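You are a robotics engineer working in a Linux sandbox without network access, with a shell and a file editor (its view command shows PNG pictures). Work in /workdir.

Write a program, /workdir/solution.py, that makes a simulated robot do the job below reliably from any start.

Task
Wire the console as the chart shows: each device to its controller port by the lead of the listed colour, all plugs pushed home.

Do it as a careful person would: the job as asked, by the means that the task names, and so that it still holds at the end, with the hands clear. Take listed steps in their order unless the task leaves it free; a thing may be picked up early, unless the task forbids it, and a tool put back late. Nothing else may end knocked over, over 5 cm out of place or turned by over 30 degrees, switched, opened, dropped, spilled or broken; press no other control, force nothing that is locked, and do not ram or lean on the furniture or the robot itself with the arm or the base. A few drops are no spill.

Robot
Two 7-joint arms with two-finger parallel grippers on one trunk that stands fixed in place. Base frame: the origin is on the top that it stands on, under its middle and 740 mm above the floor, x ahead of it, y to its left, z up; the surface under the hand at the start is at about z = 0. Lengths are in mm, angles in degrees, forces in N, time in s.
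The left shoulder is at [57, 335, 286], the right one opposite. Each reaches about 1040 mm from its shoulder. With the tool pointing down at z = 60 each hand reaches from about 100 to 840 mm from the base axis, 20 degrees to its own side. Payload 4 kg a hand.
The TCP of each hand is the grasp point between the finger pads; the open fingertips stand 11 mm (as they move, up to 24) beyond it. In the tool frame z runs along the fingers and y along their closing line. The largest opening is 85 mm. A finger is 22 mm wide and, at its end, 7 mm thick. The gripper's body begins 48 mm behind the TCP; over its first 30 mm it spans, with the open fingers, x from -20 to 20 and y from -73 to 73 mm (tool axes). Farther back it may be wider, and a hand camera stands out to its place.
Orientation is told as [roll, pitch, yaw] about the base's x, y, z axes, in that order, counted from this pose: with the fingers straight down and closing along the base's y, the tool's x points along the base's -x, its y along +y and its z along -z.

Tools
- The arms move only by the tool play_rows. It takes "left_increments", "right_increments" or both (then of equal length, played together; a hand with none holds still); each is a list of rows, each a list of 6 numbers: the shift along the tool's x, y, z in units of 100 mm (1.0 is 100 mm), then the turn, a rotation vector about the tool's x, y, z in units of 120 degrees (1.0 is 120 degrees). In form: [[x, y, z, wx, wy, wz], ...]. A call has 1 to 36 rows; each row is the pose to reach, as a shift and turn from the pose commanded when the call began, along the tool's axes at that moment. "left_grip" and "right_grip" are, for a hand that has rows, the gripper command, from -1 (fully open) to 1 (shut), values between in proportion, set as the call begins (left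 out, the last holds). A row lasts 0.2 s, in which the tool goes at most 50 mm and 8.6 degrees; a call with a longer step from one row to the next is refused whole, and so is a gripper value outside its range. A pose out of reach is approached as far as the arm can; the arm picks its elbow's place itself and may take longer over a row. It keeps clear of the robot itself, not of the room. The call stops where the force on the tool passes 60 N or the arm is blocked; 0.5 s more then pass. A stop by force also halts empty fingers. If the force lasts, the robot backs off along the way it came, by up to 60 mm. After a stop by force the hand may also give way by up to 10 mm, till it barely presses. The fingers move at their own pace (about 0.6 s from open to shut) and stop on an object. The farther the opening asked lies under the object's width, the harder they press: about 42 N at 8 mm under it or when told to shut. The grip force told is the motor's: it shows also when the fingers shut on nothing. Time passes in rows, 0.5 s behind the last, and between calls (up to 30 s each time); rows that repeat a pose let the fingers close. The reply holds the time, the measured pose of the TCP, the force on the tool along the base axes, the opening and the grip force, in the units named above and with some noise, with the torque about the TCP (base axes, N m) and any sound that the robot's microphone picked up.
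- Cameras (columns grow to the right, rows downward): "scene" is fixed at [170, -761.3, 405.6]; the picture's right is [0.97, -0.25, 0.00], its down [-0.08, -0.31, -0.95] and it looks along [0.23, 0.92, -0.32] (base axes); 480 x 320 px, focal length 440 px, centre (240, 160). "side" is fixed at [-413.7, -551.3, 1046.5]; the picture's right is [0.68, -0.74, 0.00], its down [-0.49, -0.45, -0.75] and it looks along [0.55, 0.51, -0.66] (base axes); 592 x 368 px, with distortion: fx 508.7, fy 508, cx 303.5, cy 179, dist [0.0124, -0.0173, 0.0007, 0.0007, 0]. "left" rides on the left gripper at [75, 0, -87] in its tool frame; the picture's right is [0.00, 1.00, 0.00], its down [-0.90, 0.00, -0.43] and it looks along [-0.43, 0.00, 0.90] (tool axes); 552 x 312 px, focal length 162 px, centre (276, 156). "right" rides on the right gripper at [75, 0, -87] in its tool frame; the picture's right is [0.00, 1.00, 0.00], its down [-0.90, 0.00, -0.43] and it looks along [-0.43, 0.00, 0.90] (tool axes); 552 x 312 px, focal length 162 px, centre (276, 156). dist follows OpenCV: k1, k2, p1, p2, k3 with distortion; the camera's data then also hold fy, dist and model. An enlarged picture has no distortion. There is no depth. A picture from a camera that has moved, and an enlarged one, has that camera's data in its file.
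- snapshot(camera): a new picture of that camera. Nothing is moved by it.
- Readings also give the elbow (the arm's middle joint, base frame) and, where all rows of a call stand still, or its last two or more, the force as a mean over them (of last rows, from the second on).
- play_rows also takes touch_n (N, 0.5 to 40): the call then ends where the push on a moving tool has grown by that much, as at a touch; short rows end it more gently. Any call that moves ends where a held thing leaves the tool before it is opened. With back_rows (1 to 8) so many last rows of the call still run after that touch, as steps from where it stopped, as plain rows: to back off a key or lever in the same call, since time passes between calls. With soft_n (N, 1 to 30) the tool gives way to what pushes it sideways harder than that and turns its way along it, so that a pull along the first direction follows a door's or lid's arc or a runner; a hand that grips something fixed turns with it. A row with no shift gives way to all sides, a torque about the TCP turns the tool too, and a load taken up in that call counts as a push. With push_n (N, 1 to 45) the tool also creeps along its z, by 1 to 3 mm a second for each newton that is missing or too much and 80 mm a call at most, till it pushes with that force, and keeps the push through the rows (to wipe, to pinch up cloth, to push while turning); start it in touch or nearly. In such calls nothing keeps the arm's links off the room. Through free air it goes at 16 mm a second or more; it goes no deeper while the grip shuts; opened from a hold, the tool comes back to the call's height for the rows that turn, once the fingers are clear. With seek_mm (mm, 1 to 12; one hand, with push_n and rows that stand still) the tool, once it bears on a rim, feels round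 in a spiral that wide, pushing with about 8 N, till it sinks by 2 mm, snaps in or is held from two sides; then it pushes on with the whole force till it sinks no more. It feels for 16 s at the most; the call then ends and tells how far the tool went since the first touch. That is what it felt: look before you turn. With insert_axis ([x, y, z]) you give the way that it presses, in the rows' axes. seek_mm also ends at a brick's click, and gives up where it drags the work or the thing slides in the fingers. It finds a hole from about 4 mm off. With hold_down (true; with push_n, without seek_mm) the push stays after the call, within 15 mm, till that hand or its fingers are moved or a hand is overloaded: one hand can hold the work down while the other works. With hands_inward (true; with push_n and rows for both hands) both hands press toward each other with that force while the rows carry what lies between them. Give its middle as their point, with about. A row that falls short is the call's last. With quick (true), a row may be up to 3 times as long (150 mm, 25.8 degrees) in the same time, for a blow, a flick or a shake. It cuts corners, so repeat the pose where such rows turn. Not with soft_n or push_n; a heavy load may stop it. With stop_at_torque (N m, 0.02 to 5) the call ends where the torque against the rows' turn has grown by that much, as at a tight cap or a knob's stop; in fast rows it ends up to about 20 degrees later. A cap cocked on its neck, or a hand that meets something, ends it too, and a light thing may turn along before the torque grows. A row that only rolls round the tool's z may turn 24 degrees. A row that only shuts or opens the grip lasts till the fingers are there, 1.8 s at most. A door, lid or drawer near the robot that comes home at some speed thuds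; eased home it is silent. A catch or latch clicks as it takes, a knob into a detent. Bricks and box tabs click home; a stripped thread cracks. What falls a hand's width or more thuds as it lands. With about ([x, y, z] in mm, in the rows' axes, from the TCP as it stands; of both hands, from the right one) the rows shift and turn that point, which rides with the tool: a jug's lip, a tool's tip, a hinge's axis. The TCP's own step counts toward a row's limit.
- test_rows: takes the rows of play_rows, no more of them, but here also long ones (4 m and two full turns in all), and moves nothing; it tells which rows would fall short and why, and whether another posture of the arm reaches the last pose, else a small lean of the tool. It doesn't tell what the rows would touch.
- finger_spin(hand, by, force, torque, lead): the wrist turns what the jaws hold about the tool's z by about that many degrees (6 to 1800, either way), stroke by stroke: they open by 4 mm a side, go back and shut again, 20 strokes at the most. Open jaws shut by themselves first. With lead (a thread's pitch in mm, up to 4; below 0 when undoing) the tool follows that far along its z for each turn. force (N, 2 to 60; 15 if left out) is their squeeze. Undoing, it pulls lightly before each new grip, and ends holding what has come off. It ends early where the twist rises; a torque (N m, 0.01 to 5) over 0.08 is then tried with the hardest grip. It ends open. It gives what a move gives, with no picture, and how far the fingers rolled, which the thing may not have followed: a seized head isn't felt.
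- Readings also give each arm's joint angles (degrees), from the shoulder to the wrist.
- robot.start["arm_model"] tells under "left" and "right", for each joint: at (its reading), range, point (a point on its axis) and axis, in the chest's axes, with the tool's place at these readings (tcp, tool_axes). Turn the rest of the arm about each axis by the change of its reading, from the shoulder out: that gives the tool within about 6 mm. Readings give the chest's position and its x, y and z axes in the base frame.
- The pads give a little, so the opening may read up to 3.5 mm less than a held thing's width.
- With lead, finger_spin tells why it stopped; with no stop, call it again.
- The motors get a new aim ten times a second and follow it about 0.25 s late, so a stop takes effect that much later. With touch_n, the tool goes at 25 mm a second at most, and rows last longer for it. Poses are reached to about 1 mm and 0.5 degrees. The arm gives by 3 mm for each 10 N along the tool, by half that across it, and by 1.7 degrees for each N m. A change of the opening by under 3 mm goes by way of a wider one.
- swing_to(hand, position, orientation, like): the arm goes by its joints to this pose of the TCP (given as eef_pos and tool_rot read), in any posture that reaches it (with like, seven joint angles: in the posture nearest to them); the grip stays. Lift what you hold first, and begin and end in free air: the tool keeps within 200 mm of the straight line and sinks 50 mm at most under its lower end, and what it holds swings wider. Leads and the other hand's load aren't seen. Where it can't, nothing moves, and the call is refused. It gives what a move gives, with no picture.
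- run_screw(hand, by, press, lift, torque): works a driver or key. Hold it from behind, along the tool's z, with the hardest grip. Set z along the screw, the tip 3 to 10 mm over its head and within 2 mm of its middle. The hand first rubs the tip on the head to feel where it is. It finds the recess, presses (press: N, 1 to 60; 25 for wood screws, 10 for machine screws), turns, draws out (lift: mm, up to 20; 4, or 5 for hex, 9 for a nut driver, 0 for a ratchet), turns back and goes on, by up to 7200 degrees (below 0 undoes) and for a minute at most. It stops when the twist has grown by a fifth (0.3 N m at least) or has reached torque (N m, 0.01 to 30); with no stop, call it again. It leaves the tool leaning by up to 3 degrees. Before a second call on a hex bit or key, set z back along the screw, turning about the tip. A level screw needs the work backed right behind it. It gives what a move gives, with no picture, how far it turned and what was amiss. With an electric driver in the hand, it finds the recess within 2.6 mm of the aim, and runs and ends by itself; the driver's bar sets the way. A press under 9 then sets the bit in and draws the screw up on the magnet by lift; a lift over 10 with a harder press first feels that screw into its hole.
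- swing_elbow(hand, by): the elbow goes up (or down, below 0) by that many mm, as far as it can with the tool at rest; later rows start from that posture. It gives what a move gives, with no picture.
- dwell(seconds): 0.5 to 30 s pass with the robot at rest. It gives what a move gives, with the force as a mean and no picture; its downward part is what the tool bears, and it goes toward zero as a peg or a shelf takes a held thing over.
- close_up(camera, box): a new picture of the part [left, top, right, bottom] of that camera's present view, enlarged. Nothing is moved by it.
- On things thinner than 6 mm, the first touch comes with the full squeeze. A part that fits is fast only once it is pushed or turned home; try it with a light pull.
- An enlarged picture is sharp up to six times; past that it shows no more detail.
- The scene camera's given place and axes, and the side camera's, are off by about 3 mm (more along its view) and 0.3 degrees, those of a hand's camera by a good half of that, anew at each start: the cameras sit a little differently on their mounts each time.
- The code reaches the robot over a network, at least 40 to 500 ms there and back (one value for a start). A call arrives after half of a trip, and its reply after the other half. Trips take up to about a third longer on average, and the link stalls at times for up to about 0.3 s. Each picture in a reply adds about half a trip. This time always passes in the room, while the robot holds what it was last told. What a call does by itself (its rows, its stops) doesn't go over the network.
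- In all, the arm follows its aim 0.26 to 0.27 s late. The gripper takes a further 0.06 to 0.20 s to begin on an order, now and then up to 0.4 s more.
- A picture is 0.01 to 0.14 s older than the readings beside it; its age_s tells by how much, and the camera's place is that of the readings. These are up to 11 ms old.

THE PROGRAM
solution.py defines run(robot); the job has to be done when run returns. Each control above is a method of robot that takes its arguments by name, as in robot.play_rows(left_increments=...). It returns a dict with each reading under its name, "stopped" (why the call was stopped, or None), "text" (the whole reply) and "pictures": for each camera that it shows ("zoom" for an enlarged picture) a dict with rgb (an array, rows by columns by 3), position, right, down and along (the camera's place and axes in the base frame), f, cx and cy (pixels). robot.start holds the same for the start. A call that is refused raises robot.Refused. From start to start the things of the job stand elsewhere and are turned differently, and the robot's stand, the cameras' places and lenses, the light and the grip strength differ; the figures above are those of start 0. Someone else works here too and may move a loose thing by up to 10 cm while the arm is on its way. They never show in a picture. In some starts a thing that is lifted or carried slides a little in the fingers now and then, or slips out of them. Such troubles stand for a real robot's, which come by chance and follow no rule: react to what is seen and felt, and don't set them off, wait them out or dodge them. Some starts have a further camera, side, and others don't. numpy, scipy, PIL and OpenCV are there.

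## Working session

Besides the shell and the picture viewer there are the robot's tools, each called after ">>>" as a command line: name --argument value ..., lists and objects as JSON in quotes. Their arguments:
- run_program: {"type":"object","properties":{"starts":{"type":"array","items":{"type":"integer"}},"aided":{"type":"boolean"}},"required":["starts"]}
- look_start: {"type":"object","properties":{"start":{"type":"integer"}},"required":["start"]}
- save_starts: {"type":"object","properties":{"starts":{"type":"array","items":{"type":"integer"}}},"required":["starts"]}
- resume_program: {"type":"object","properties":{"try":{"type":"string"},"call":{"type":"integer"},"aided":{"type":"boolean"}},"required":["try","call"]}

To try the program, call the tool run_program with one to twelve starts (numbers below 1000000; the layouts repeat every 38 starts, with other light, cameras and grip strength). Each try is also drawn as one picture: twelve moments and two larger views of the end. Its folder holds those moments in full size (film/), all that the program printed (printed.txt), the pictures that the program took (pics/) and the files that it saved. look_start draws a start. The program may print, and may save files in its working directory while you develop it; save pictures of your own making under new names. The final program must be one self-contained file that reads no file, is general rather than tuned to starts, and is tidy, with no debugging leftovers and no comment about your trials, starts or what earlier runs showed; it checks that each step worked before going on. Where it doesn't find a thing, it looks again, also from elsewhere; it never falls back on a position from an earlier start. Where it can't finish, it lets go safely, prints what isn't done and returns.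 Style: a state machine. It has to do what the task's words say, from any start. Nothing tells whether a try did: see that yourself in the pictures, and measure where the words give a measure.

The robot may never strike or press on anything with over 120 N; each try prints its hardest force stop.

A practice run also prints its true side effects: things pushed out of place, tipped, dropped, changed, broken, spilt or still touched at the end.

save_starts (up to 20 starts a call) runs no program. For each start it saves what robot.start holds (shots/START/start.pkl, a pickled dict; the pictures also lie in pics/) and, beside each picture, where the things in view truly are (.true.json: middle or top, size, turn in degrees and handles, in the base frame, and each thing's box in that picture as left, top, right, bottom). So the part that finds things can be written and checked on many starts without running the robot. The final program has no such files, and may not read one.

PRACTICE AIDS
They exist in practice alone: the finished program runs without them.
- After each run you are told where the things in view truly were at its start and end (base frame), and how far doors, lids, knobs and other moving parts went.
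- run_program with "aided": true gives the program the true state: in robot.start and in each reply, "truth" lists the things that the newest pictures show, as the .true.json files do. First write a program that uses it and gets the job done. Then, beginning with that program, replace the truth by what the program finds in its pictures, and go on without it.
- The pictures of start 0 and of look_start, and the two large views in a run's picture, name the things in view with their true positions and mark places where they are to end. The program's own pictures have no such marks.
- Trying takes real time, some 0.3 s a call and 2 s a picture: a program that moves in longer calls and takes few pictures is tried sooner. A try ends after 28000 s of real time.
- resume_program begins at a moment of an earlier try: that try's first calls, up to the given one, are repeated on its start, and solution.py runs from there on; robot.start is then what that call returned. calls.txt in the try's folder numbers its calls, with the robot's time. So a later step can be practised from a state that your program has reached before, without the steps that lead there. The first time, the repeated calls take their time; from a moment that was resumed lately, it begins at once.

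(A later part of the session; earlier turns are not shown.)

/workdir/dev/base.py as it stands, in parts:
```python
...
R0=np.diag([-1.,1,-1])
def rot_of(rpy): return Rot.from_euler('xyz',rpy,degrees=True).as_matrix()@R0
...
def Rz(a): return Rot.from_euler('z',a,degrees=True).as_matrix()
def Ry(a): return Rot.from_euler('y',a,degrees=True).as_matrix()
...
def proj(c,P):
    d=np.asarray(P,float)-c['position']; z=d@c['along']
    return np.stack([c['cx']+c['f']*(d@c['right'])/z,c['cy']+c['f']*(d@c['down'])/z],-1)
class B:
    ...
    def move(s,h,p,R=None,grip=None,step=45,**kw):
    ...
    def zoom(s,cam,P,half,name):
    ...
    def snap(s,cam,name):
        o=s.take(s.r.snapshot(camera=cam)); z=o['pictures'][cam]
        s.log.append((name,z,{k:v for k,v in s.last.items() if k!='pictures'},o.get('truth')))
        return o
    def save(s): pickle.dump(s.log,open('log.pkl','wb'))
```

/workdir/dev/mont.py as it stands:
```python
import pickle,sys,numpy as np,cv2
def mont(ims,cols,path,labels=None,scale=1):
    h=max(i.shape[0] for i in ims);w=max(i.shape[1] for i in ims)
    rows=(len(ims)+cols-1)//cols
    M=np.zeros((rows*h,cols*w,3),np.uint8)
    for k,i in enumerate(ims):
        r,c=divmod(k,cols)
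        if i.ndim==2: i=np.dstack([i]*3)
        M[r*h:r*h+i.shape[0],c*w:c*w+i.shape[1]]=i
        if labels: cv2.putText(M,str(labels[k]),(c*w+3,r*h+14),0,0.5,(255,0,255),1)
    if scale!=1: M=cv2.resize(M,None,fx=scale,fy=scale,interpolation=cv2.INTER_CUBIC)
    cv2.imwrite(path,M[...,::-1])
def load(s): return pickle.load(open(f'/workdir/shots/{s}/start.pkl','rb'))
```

View /workdir/view/a.png

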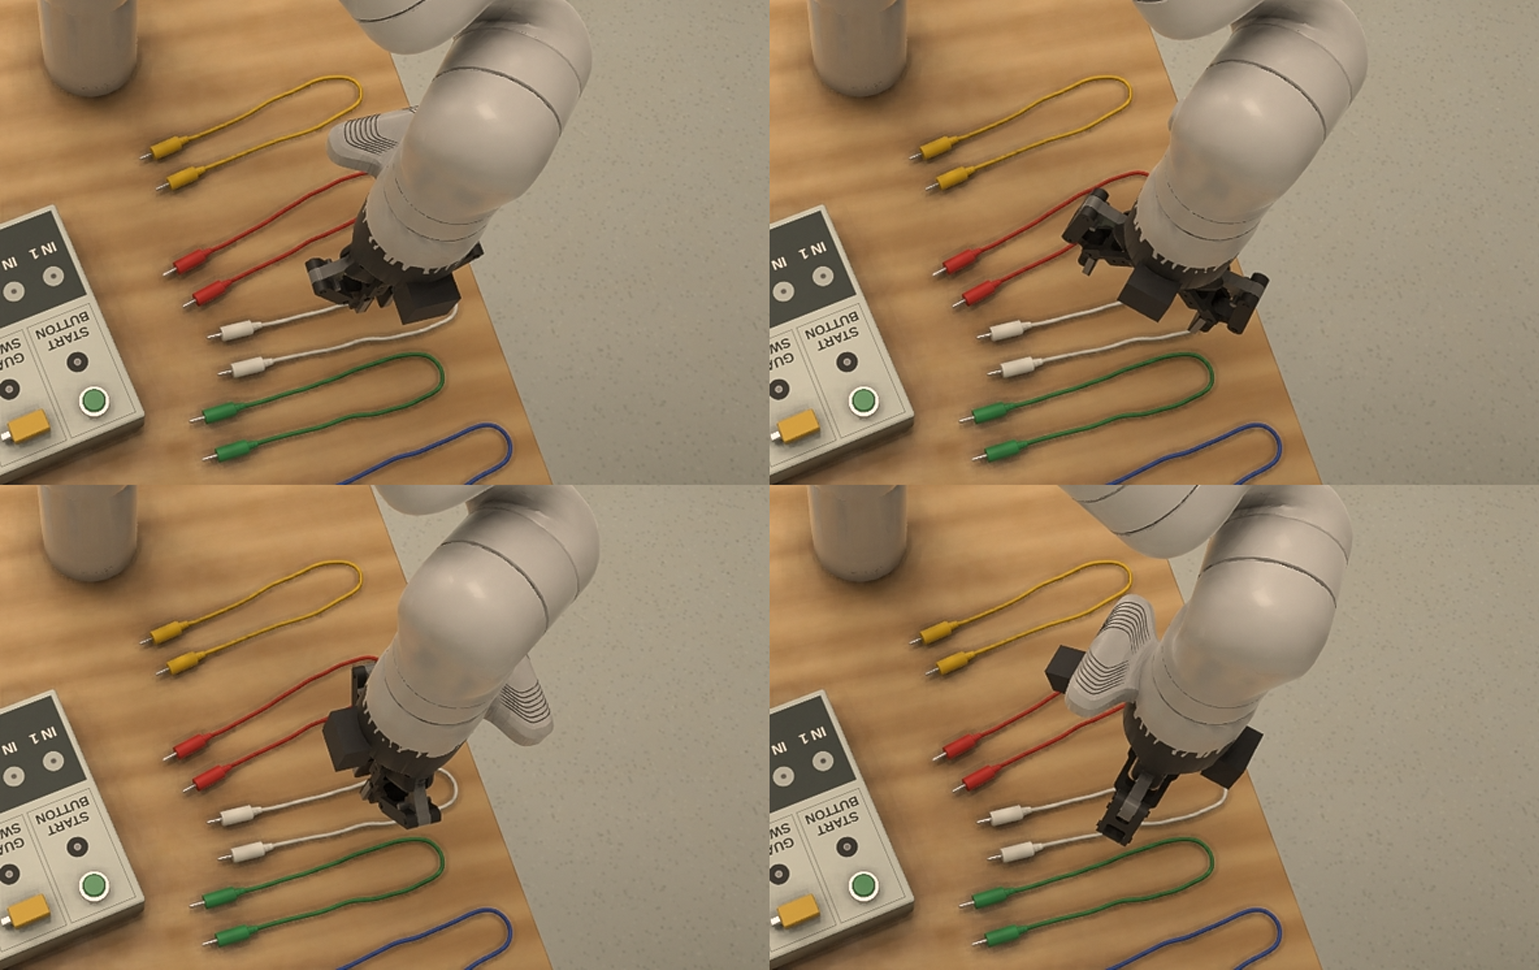

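View /workdir/view/b.png

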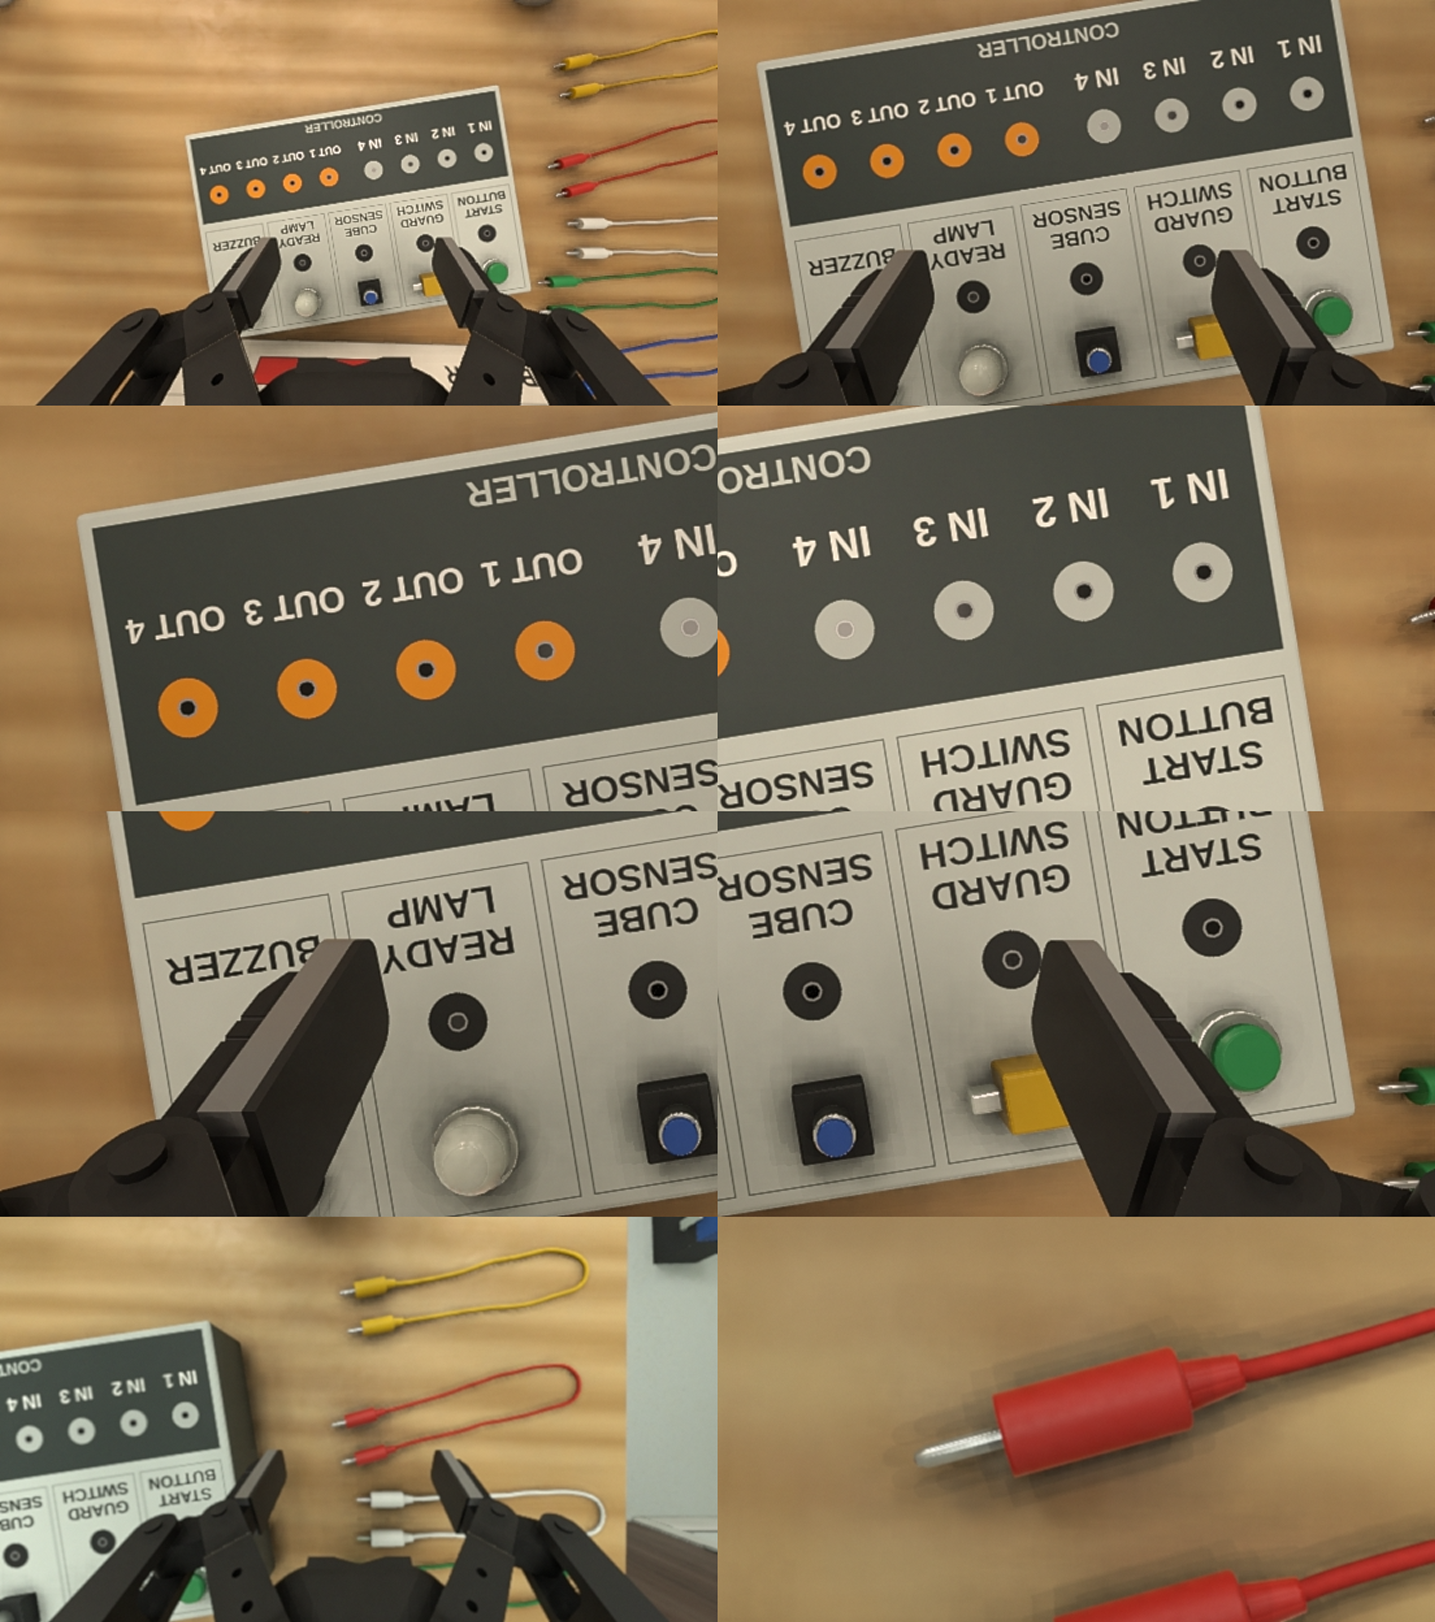

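```bash
cd /workdir; cat dev/base.py > solution.py; cat >> solution.py <<'E'
def run(robot):
    b=B(robot)
    import sys
    c=b.cams['scene']; 
    P=np.array([260,-260,200.])
    d=P+[0,0,100]-c['position']; az=np.degrees(np.arctan2(d[1],d[0]))-90
    for k,(yaw,g) in enumerate([(0,0.7),(90,0.7),(90,-1),(90,0.3)]):
        o=b.move('right',P,Rz(yaw+az)@R0,grip=g)
        b.move('right',P,Rz(yaw+az)@R0,grip=g)
        b.zoom('scene',P+[0,0,110],200,f'grip{k}')
        b.zoom('scene',P+[0,0,40],110,f'gripn{k}')
    C=np.array([303,-46,40.])
    b.move('right',[300,-100,250],R0,grip=0.7)
    for k,(dx,dy,z,pit,yaw) in enumerate([(-60,0,300,15,0),(-100,-100,260,0,30),(-100,100,260,0,-30),(0,0,280,25,-60),(0,0,280,25,60)]):
        R=Rz(yaw)@Ry(pit)@R0
        cam=np.array([C[0]+dx,C[1]+dy,z]); 
        b.move('right',cam-R@np.array([75,0,-87.]),R)
        b.move('right',cam-R@np.array([75,0,-87.]),R)
        b.snap('right',f'con{k}')
        b.zoom('right',C,140,f'conz{k}')
    for k,(dy) in enumerate([-80,0,80]):
        R=Ry(-25)@R0
        cam=np.array([250,C[1]+dy,300.])
        b.move('right',cam-R@np.array([75,0,-87.]),R)
        b.move('right',cam-R@np.array([75,0,-87.]),R)
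        b.snap('right',f'chart{k}')
        b.zoom('right',[540,C[1],120],150,f'chartz{k}')
    b.save()
E
```

```text
(no output)
```

>>> run_program --starts '[14]' --aided true

```text
start 14: the program ran to its end; ended at 51 s after 49 calls; force stops 0; side effects: none; picture: runs/005_start14/film.png
truly, at the start (base frame, mm): green lead middle [403.0, 317.0, 2.0]; green plug middle [384.0, 199.0, 7.0], turned -137.0 degrees; green plug middle [418.0, 199.0, 7.0], turned -5.0 degrees; yellow lead middle [221.0, 293.0, 3.0]; yellow plug middle [175.0, 178.0, 6.0], turned -19.0 degrees; yellow plug middle [206.0, 180.0, 6.0], turned -13.0 degrees; blue lead middle [494.0, 289.0, 2.0]; blue plug middle [456.0, 176.0, 7.0], turned 173.0 degrees; blue plug middle [490.0, 170.0, 7.0], turned -17.0 degrees; white lead middle [337.0, 288.0, 2.0]; white plug middle [313.0, 171.0, 7.0], turned -139.0 degrees; white plug middle [348.0, 169.0, 7.0], turned -7.0 degrees; red lead middle [265.0, 295.0, 3.0]; red plug middle [248.0, 177.0, 7.0], turned -179.0 degrees; red plug middle [282.0, 177.0, 7.0], turned -73.0 degrees; wiring console middle [303.0, -46.0, 32.0], turned -88.0 degrees
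truly, at the end (base frame, mm): green lead middle [403.0, 317.0, 2.0]; green plug middle [384.0, 199.0, 7.0], turned -137.0 degrees; green plug middle [418.0, 199.0, 7.0], turned -5.0 degrees; yellow lead middle [221.0, 293.0, 3.0]; yellow plug middle [175.0, 178.0, 6.0], turned -19.0 degrees; yellow plug middle [206.0, 180.0, 6.0], turned -13.0 degrees; blue lead middle [494.0, 289.0, 2.0]; blue plug middle [456.0, 176.0, 7.0], turned 173.0 degrees; blue plug middle [490.0, 170.0, 7.0], turned -17.0 degrees; white lead middle [337.0, 288.0, 2.0]; white plug middle [313.0, 171.0, 7.0], turned -139.0 degrees; white plug middle [348.0, 169.0, 7.0], turned -7.0 degrees; red lead middle [265.0, 295.0, 3.0]; red plug middle [248.0, 177.0, 7.0], turned -179.0 degrees; red plug middle [282.0, 177.0, 7.0], turned -73.0 degrees; wiring console middle [303.0, -46.0, 32.0], turned -88.0 degrees
real 2.5
move right [292.9 -46.  196.6] -> [293.9, -45.8, 197.3] [-0.1, 15.1, 0.1] F [0.4, -0.1, 0.1] w 12.8 0.0 None [] t 20.8 real 1.3
move right [292.9 -46.  196.6] -> [292.2, -46.5, 196.1] [0.1, 14.9, 0.1] F [0.6, -0.7, -0.4] w 12.8 0.0 None [] t 21.8 real 1.1
zoom conz0 (312, 552, 3) 318.7 275.8 141.1 real 0.9
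move right [ 268.  -108.5  173. ] -> [266.8, -108.3, 173.8] [0.0, -0.1, 29.9] F [0.0, 0.7, 0.9] w 12.8 0.1 None [] t 24.6 real 2.1
move right [ 268.  -108.5  173. ] -> [268.0, -108.3, 172.9] [0.0, 0.1, 29.7] F [0.7, 0.0, 0.3] w 12.8 0.0 None [] t 25.7 real 0.8
zoom conz1 (312, 552, 3) 318.7 230.5 120.2 real 0.7
move right [268.   16.5 173. ] -> [269.0, -56.0, 173.3] [0.2, -0.2, 5.1] F [-0.4, 0.7, -1.2] w 12.8 0.0 None [] t 28.7 real 1.8
move right [268.   16.5 173. ] -> [269.1, -55.3, 173.3] [0.2, -0.2, 4.6] F [0.2, 0.1, -0.6] w 12.8 0.1 None [] t 29.8 real 0.8
zoom conz2 (312, 552, 3) 318.7 268.1 151.0 real 0.8
move right [318.6 -73.  169.5] -> [318.7, -73.7, 169.7] [-0.4, 25.3, -60.2] F [-0.6, -0.3, 0.4] w 12.8 0.2 None [] t 33.4 real 2.2
move right [318.6 -73.  169.5] -> [317.8, -72.3, 168.4] [0.1, 24.9, -59.9] F [0.4, 0.0, 0.5] w 12.8 0.1 None [] t 34.4 real 1.0
zoom conz3 (312, 552, 3) 318.7 275.8 157.3 real 0.9
move right [318.6 -19.  169.5] -> [319.4, -43.7, 169.4] [0.3, 24.7, 4.3] F [-0.2, -0.5, -0.4] w 12.8 0.1 None [] t 38.0 real 1.9
move right [318.6 -19.  169.5] -> [320.3, -44.3, 169.5] [0.3, 24.7, 4.7] F [0.3, 0.0, -0.7] w 12.8 0.0 None [] t 39.1 real 1.1
zoom conz4 (312, 552, 3) 318.7 277.2 140.9 real 1.0
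move right [ 354.7 -126.   252.8] -> [355.2, -125.0, 253.2] [0.0, -25.1, 0.2] F [-0.6, 0.0, 0.2] w 12.8 0.1 None [] t 42.3 real 2.1
move right [ 354.7 -126.   252.8] -> [354.5, -126.9, 253.7] [-0.1, -25.0, 0.2] F [0.6, 0.6, 0.5] w 12.8 0.2 None [] t 43.4 real 0.9
zoom chartz0 (312, 552, 3) 297.4 205.4 115.9 real 0.8
move right [354.7 -46.  252.8] -> [357.2, -45.3, 252.8] [0.4, -25.0, -0.6] F [0.4, -0.3, 0.6] w 12.8 0.1 None [] t 45.7 real 1.1
move right [354.7 -46.  252.8] -> [357.2, -45.6, 252.9] [0.5, -25.0, -0.5] F [-0.1, 0.7, -0.4] w 12.8 0.0 None [] t 46.8 real 1.0
zoom chartz1 (312, 552, 3) 297.5 276.6 116.7 real 0.9
move right [354.7  34.  252.8] -> [357.6, -44.8, 253.6] [0.9, -25.2, -0.7] F [0.0, 0.4, -0.1] w 12.8 0.0 None [] t 49.0 real 0.8
move right [354.7  34.  252.8] -> [358.7, -43.5, 254.1] [0.9, -25.2, -0.8] F [-0.2, -0.8, 0.1] w 12.8 0.1 None [] t 50.0 real 0.7
zoom chartz2 (312, 552, 3) 297.4 278.8 119.0 real 0.9
```

```bash
cd /workdir/dev; python3 -c "
from mont import *
from base import *
L=pickle.load(open('../runs/005_start14/log.pkl','rb'))
for l in L:
    if l[0] in('con2','chart1','chart2'): print(l[2]['text'],'\n')
ims=[]
for n,z,st,_ in L:
    if n in('grip0','grip1','gripn0','gripn1','gripn2','gripn3'):
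        p=np.array(st['right_eef_pos']);R=rot_of(st['right_tool_rot'])
        ax=R[:,0] if n[-1]=='0' else R[:,1]
        S=3 if 'n' not in n else 5
        W,H=(260,300) if S==3 else (156,150)
        u,v=np.meshgrid((np.arange(W*S)/S-W/2),(np.arange(H*S)/S-H+30))
        P=p+u[...,None]*ax+v[...,None]*R[:,2]
        q=proj(z,P).astype(np.float32)
        im=cv2.remap(z['rgb'],q[...,0]-.5,q[...,1]-.5,cv2.INTER_CUBIC)
        im=(255*(im/255.)**0.6).astype(np.uint8)
        for a in range(-120,121,20): cv2.line(im,(int((a+W/2)*S),0),(int((a+W/2)*S),2000),(0,255,0),1); cv2.putText(im,str(a),(int((a+W/2)*S),12),0,.4,(255,0,0))
        for a in range(-260,31,20): cv2.line(im,(0,int((a+H-30)*S)),(2000,int((a+H-30)*S)),(0,255,0),1); cv2.putText(im,str(a),(0,int((a+H-30)*S)),0,.4,(255,0,0))
        ims.append(im); print(n,z['position'],p)
mont([ims[0],ims[2]],2,'../view/a.png');mont([ims[1],ims[3],ims[4],ims[5]],2,'../view/b.png')
"
```

```text
time_s: 29.8
left_eef_pos: [405.0, 562.2, 298.3]
left_tool_rot: [0.0, 0.0, 0.0]
left_force: [-0.4, 0.5, -0.7]
left_wrist_torque: [0.0, 0.02, 0.0]
left_grip_width: 85.1
left_finger_force: 0.0
left_joint angles: [-13.1, 16.2, 28.0, 90.6, -7.8, 75.2, -137.8]
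left_elbow: [174.9, 363.9, 687.4]
right_eef_pos: [269.1, -55.3, 173.3]
right_tool_rot: [0.2, -0.2, 4.6]
right_force: [0.2, 0.1, -0.6]
right_wrist_torque: [-0.01, -0.02, 0.02]
right_grip_width: 12.8
right_finger_force: 0.1
right_joint angles: [175.6, -44.8, 91.4, 118.3, 49.0, 69.2, 78.9]
right_elbow: [350.6, -339.3, 586.0]
right hand out of reach, approached as far as the arm can: row 1 (row 1: joint 1 at its end (1 is at the shoulder); short by 14.0 mm and 7.0 degrees)
right joints allow a turn about the tool's z of: [260.0, -100.0]
chest position: [0.1, 0.1, 285.9]
chest axes: [[1.0, 0.0, 0.0], [0.0, 1.0, 0.0], [0.0, 0.0, 1.0]] 

time_s: 46.8
left_eef_pos: [405.1, 562.2, 298.2]
left_tool_rot: [0.0, 0.0, 0.0]
left_force: [0.1, 0.4, 1.0]
left_wrist_torque: [0.06, -0.04, -0.04]
left_grip_width: 85.1
left_finger_force: 0.0
left_joint angles: [-13.1, 16.2, 28.0, 90.6, -7.8, 75.2, -137.9]
left_elbow: [174.9, 363.9, 687.4]
right_eef_pos: [357.2, -45.6, 252.9]
right_tool_rot: [0.5, -25.0, -0.5]
right_force: [-0.1, 0.7, -0.4]
right_wrist_torque: [0.03, 0.0, -0.03]
right_grip_width: 12.8
right_finger_force: 0.0
right_joint angles: [175.4, -33.6, 89.1, 115.4, 61.6, 75.8, 70.9]
right_elbow: [289.8, -335.1, 639.0]
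right hand out of reach, approached as far as the arm can: row 1 (row 1: joint 1 at its end (1 is at the shoulder); short by 5.0 mm and 1.0 degrees)
right joints allow a turn about the tool's z of: [250.0, -100.0]
chest position: [0.1, 0.1, 285.9]
chest axes: [[1.0, 0.0, 0.0], [0.0, 1.0, 0.0], [0.0, 0.0, 1.0]] 

time_s: 50.0
left_eef_pos: [405.1, 562.1, 298.3]
left_tool_rot: [0.0, 0.0, 0.0]
left_force: [-0.6, -0.6, 0.1]
left_wrist_torque: [-0.08, -0.02, 0.02]
left_grip_width: 85.1
left_finger_force: 0.0
left_joint angles: [-13.1, 16.2, 28.0, 90.6, -7.8, 75.2, -137.9]
left_elbow: [174.9, 363.9, 687.4]
right_eef_pos: [358.7, -43.5, 254.1]
right_tool_rot: [0.9, -25.2, -0.8]
right_force: [-0.2, -0.8, 0.1]
right_wrist_torque: [0.02, -0.03, 0.0]
right_grip_width: 12.8
right_finger_force: 0.1
right_joint angles: [175.4, -27.6, 95.1, 115.2, 57.6, 68.9, 75.3]
right_elbow: [249.7, -330.8, 662.9]
right hand out of reach, approached as far as the arm can: row 1 (row 1: joint 1 at its end (1 is at the shoulder); short by 38.0 mm and 1.0 degrees)
right joints allow a turn about the tool's z of: [250.0, -100.0]
chest position: [0.1, 0.1, 285.9]
chest axes: [[1.0, 0.0, 0.0], [0.0, 1.0, 0.0], [0.0, 0.0, 1.0]] 

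grip0 [  80.1 -802.4  488.4] [ 261.  -259.5  200.3]
gripn0 [  80.1 -802.4  488.4] [ 261.  -259.5  200.3]
grip1 [  80.1 -802.4  488.4] [ 260.2 -259.7  199.7]
gripn1 [  80.1 -802.4  488.4] [ 260.2 -259.7  199.7]
gripn2 [  80.1 -802.4  488.4] [ 260.2 -259.4  200.4]
gripn3 [  80.1 -802.4  488.4] [ 259.5 -260.1  200.3]
```

View /workdir/view/a.png

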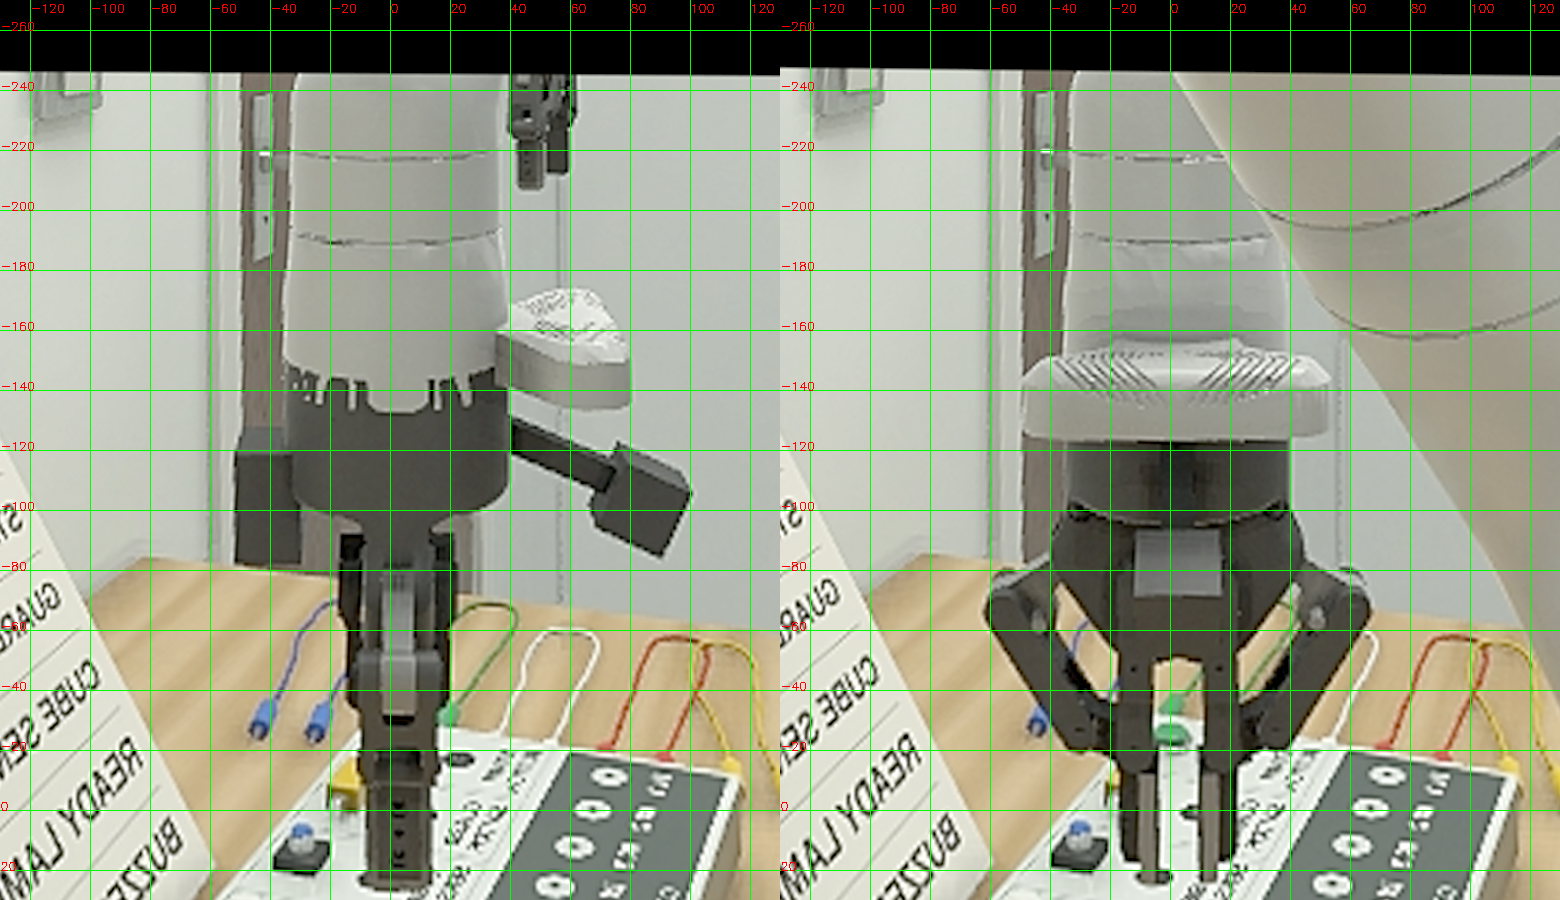

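View /workdir/view/b.png

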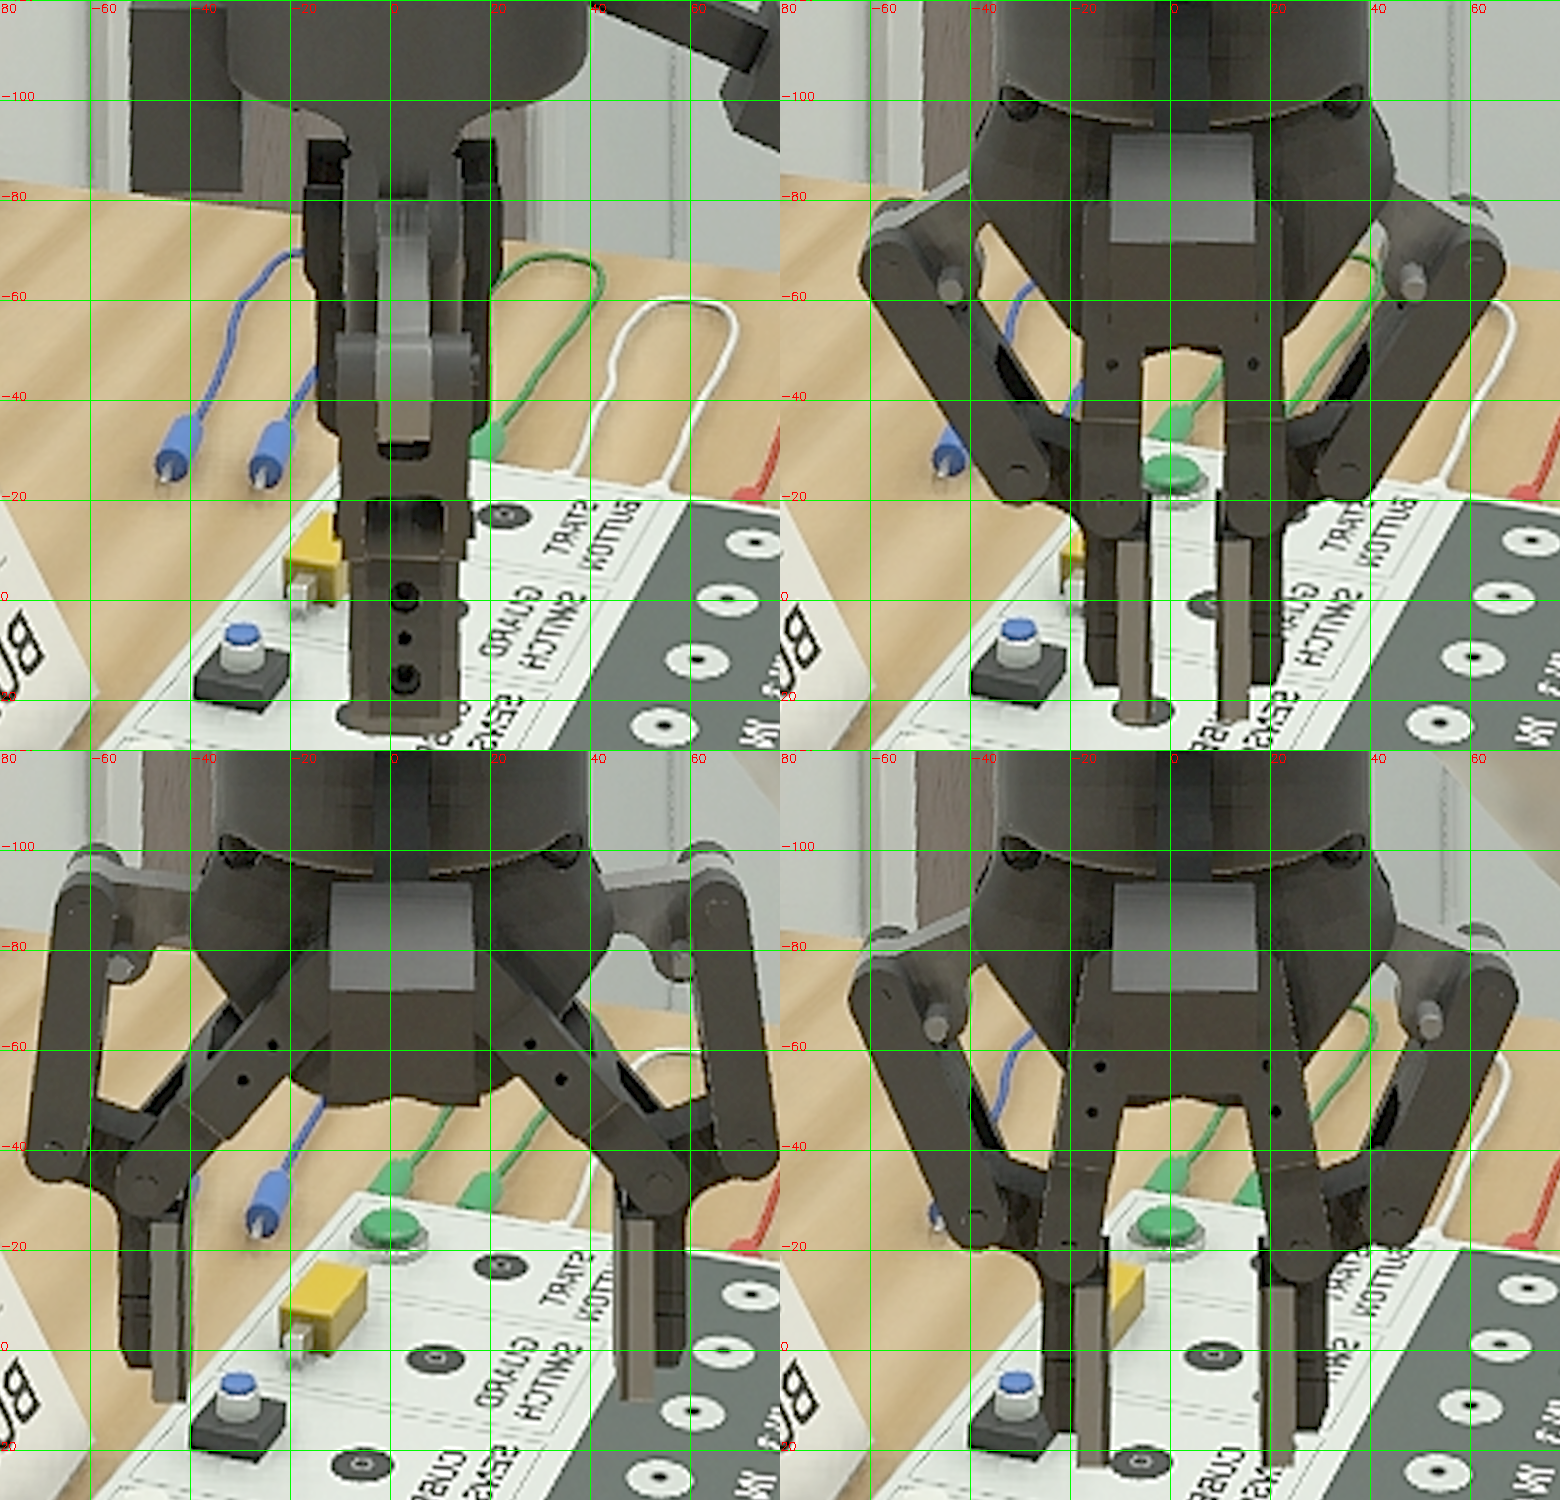

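```bash
cd /workdir/dev; cat > meas.py <<'E'
from mont import *
from base import *
from scipy.optimize import least_squares
L=pickle.load(open('../runs/005_start14/log.pkl','rb'))
Z=[l for l in L if l[0].startswith('conz')]
def ortho(z,C,yaw,h,S=3,W=360,H=250):
    u,v=np.meshgrid((np.arange(W*S)+.5)/S-W/2,-((np.arange(H*S)+.5)/S-H/2))
    R=Rz(yaw); P=np.array([C[0],C[1],h])+u[...,None]*R[:,0]+v[...,None]*R[:,1]
    q=proj(z,P).astype(np.float32)
    return cv2.remap(z['rgb'],q[...,0]-.5,q[...,1]-.5,cv2.INTER_CUBIC)
if __name__=='__main__':
    for h in range(36,52,2):
        I=np.array([ortho(z[1],(303,-46),-88,h).mean(2) for z in Z])[:,380:700,100:980]
        print(h,I.std(0).mean())
    im=ortho(Z[0][1],(303,-46),-88,42,4)
    for a in range(-160,161,20): cv2.line(im,((a+180)*4,0),((a+180)*4,2000),(0,255,0),1); cv2.putText(im,str(a),((a+180)*4,12),0,.4,(255,0,0))
    for a in range(-120,121,20): cv2.line(im,(0,(125-a)*4),(2000,(125-a)*4),(0,255,0),1); cv2.putText(im,str(a),(0,(125-a)*4),0,.4,(255,0,0))
    mont([im],1,'../view/a.png')
    mont([l[1]['rgb'] for l in L if l[0] in('chart1','chartz1')],2,'../view/b.png')
    for l in L:
        if l[3]:
            for t in l[3]:
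                if 'chart' in t['name']: print(l[0],t)
E
python3 meas.py
```

```text
36 32.38980070490114
38 31.42122091781271
40 30.28689906932551
42 29.03383900032935
44 27.632703518284462
46 26.48818219554823
48 25.874866755934097
50 25.6647096195917
```

View /workdir/view/a.png

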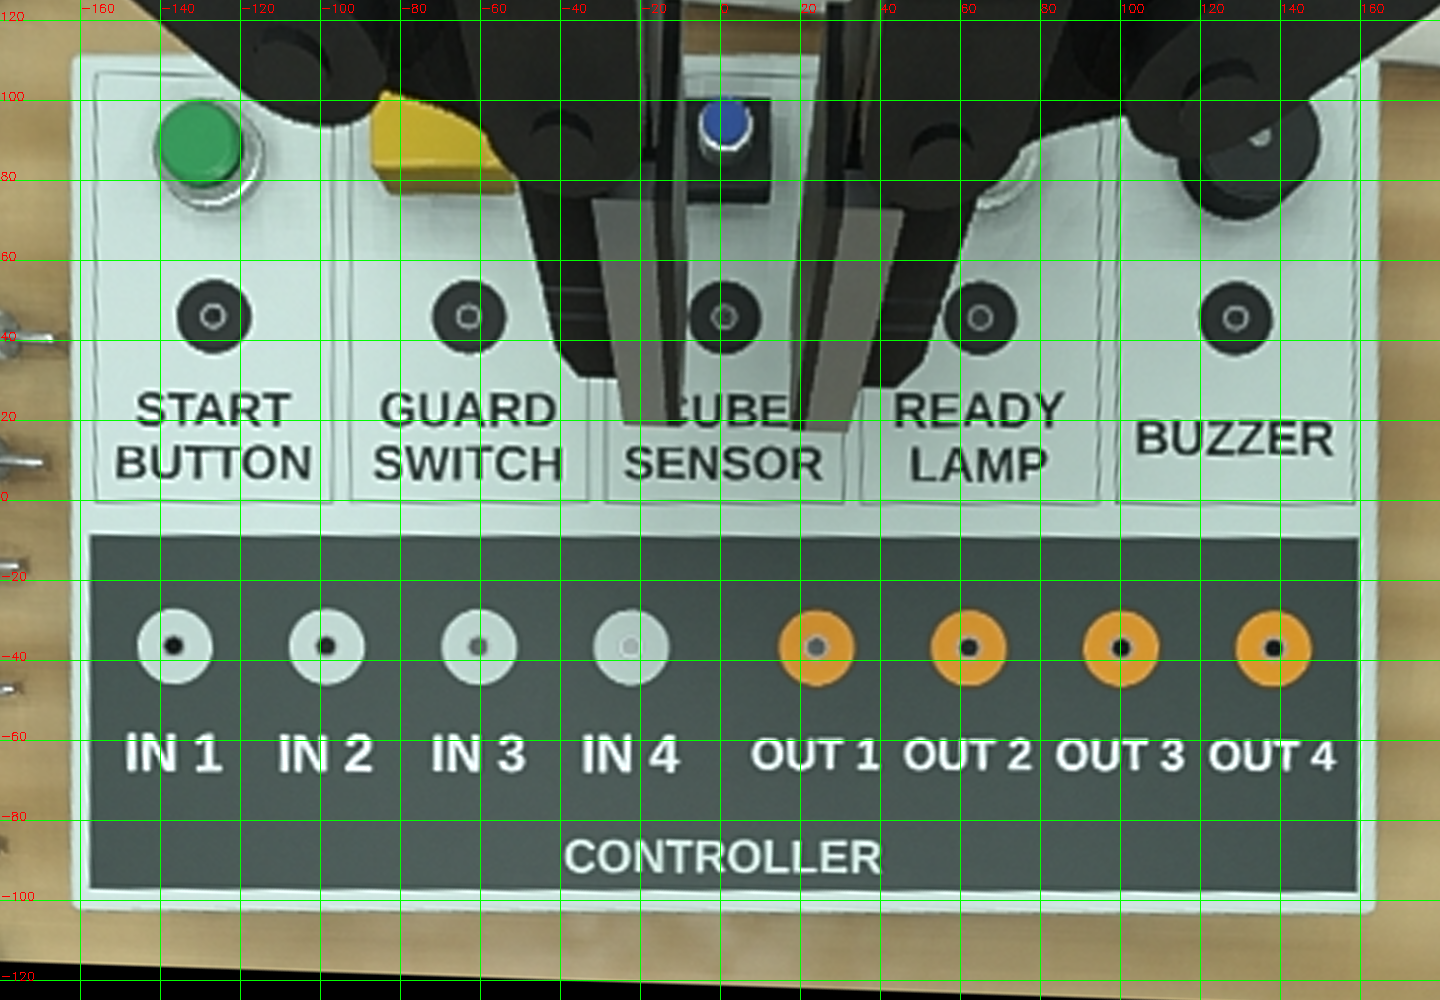

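View /workdir/view/b.png

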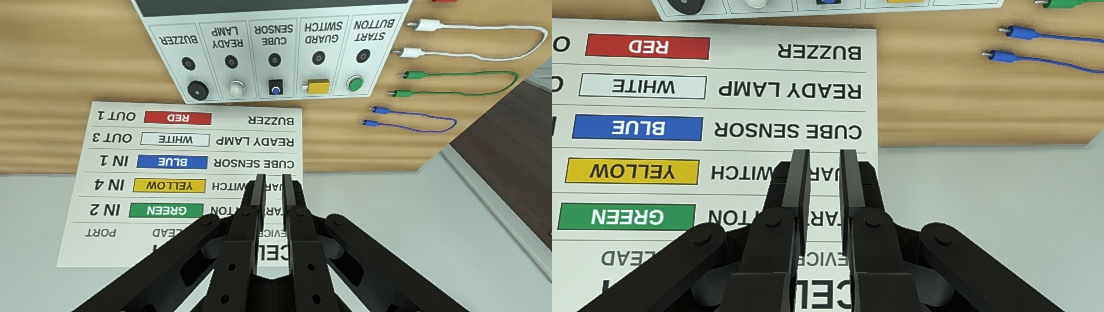

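```bash
cd /workdir/dev; cat > meas2.py <<'E'
from meas import *
g=[(u,-40) for u in(-134.4,-97,-59.7,-22.4,22.4,59.7,97,134.4)]+[(u,41) for u in(-125,-62.6,0,62.6,125)]
def cent(z,C,yaw,h,uv,dark):
    S=6
    R=Rz(yaw); c=np.array([C[0],C[1],h])+uv[0]*R[:,0]+uv[1]*R[:,1]
    im=ortho(z,c,yaw,h,S,32,32).astype(float).max(2)
    if dark: im=255-im
    t=(np.percentile(im,15)+np.percentile(im,88))/2
    m=(im>t).astype(np.uint8)
    cs,_=cv2.findContours(m,cv2.RETR_EXTERNAL,cv2.CHAIN_APPROX_NONE)
    k=max(cs,key=cv2.contourArea); (x,y),(a,b),_=cv2.fitEllipse(k)
    if abs(a/S-18)>1.5 or abs(b/S-18)>1.5: return None
    return c+((x+.5)/S-16)*R[:,0]-((y+.5)/S-16)*R[:,1],(a+b)/2/S
for run,C,yaw,pre in(('005_start14',(303,-46),-88,'conz'),('004_start6',(353,117),-81,'con')):
  L=pickle.load(open(f'../runs/{run}/log.pkl','rb')); Z=[l[1] for l in L if l[0].startswith(pre) and l[0]!='con']
  P=[]
  for i,uv in enumerate(g):
    A=np.zeros((3,3));b=np.zeros(3);n=0;pts=[]
    for z in Z:
        r=cent(z,C,yaw,46,uv,i>=8)
        if r is None: continue
        d=r[0]-z['position'];d/=np.linalg.norm(d);M=np.eye(3)-np.outer(d,d);A+=M;b+=M@r[0];n+=1;pts.append(r[0]);dia=r[1]
    if n==0: continue
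    X=np.linalg.solve(A,b) if pre=='conz' and n>2 else np.mean(pts,0)
    print(i,n,np.round(Rz(yaw).T@(X-[*C,0]),2),np.round(Rz(yaw).T@(np.mean(pts,0)-[*C,0]),2),round(dia,1))
E
python3 meas2.py
cat > kin.py <<'E'
from mont import *
from base import *
d=load(0)
for h in('left','right'):
    m=d['arm_model'][h]
    q=np.radians(m['at']);P=np.array(m['point']);A=np.array(m['axis']);T=np.array(m['tcp']);R=np.array(m['tool_axes']).T
    for j in range(7):
        Q=Rot.from_rotvec(-q[j]*A[j]/np.linalg.norm(A[j])).as_matrix()
        for k in range(j+1,7): P[k]=P[j]+Q@(P[k]-P[j]);A[k]=Q@A[k]
        T=P[j]+Q@(T-P[j]);R=Q@R
    print(h,'\n',np.round(P,1),'\n',np.round(A,3),T,'\n',np.round(R,3))
E
python3 kin.py
```

```text
left 
 [[  60.   330.  -128.3]
 [  60.   335.3    0. ]
 [  60.   341.7  210.4]
 [  60.   335.3  420.8]
 [  60.   329.   629.2]
 [  59.9  328.8  735.1]
 [  59.9  328.6  902.6]] 
 [[ 0.  0. -1.]
 [-0.  1.  0.]
 [ 0. -0.  1.]
 [-0.  1.  0.]
 [ 0. -0.  1.]
 [-0.  1.  0.]
 [ 0. -0.  1.]] [  59.88118397  328.58742129 1044.63782665] 
 [[-1.  0.  0.]
 [-0. -1. -0.]
 [ 0. -0.  1.]]
right 
 [[  60.  -330.  -128.3]
 [  60.  -335.4    0. ]
 [  60.  -341.8  210.4]
 [  60.  -335.4  420.8]
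 [  60.1 -328.9  629.3]
 [  60.  -328.9  735.2]
 [  60.1 -328.7  902.7]] 
 [[ 0.  0.  1.]
 [ 0.  1.  0.]
 [-0.  0. -1.]
 [ 0.  1.  0.]
 [-0.  0. -1.]
 [ 0.  1.  0.]
 [-0.  0. -1.]] [  60.16233811 -328.66451069 1044.72626078] 
 [[-1. -0.  0.]
 [ 0. -1. -0.]
 [ 0. -0.  1.]]Traceback (most recent call last):
  File "/workdir/dev/meas2.py", line 20, in <module>
    r=cent(z,C,yaw,46,uv,i>=8)
  File "/workdir/dev/meas2.py", line 11, in cent
    k=max(cs,key=cv2.contourArea); (x,y),(a,b),_=cv2.fitEllipse(k)
ValueError: max() iterable argument is empty
```

```bash
cd /workdir/dev; sed -i 's/    k=max(cs,key=cv2.contourArea);/    if not cs or max(len(c) for c in cs)<50: return None\n    k=max(cs,key=len);/' meas2.py; python3 meas2.py
```

```text
0 4 [-132.91  -37.13   49.08] [-135.17  -36.59   46.  ] 18.3
1 5 [-94.51 -37.86  51.29] [-97.29 -37.32  46.  ] 18.3
2 5 [-57.81 -37.93  51.26] [-59.7  -37.42  46.  ] 18.3
3 5 [-21.19 -38.    51.18] [-22.2  -37.51  46.  ] 18.3
4 5 [ 23.42 -38.1   51.08] [ 23.44 -37.63  46.  ] 18.2
5 5 [ 60.15 -38.18  51.02] [ 61.   -37.73  46.  ] 18.2
6 5 [ 96.9  -38.26  50.93] [ 98.53 -37.82  46.  ] 18.3
7 4 [134.55 -37.66  48.52] [135.74 -37.25  46.  ] 18.2
8 4 [-121.45   41.47   51.53] [-124.45   43.66   46.  ] 18.1
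9 5 [-59.94  41.25  51.9 ] [-62.11  43.91  46.  ] 18.0
10 1 [ 2.36 40.88 46.  ] [ 2.36 40.88 46.  ] 18.0
11 2 [63.81 44.27 46.  ] [63.81 44.27 46.  ] 18.1
12 4 [124.98  42.52  49.26] [126.38  44.2   46.  ] 18.0
0 2 [-135.63  -38.56   46.  ] [-135.63  -38.56   46.  ] 18.5
1 2 [-97.83 -38.72  46.  ] [-97.83 -38.72  46.  ] 18.6
2 2 [-59.86 -38.89  46.  ] [-59.86 -38.89  46.  ] 18.5
3 3 [-21.88 -39.05  46.  ] [-21.88 -39.05  46.  ] 18.5
4 2 [ 24.18 -39.25  46.  ] [ 24.18 -39.25  46.  ] 18.6
5 2 [ 62.14 -39.41  46.  ] [ 62.14 -39.41  46.  ] 18.6
6 2 [100.07 -39.58  46.  ] [100.07 -39.58  46.  ] 18.6
7 2 [138.05 -39.75  46.  ] [138.05 -39.75  46.  ] 18.6
8 2 [-125.82   43.51   46.  ] [-125.82   43.51   46.  ] 18.3
10 3 [ 1.4  43.03 46.  ] [ 1.4  43.03 46.  ] 18.2
11 2 [65.14 42.77 46.  ] [65.14 42.77 46.  ] 18.3
```

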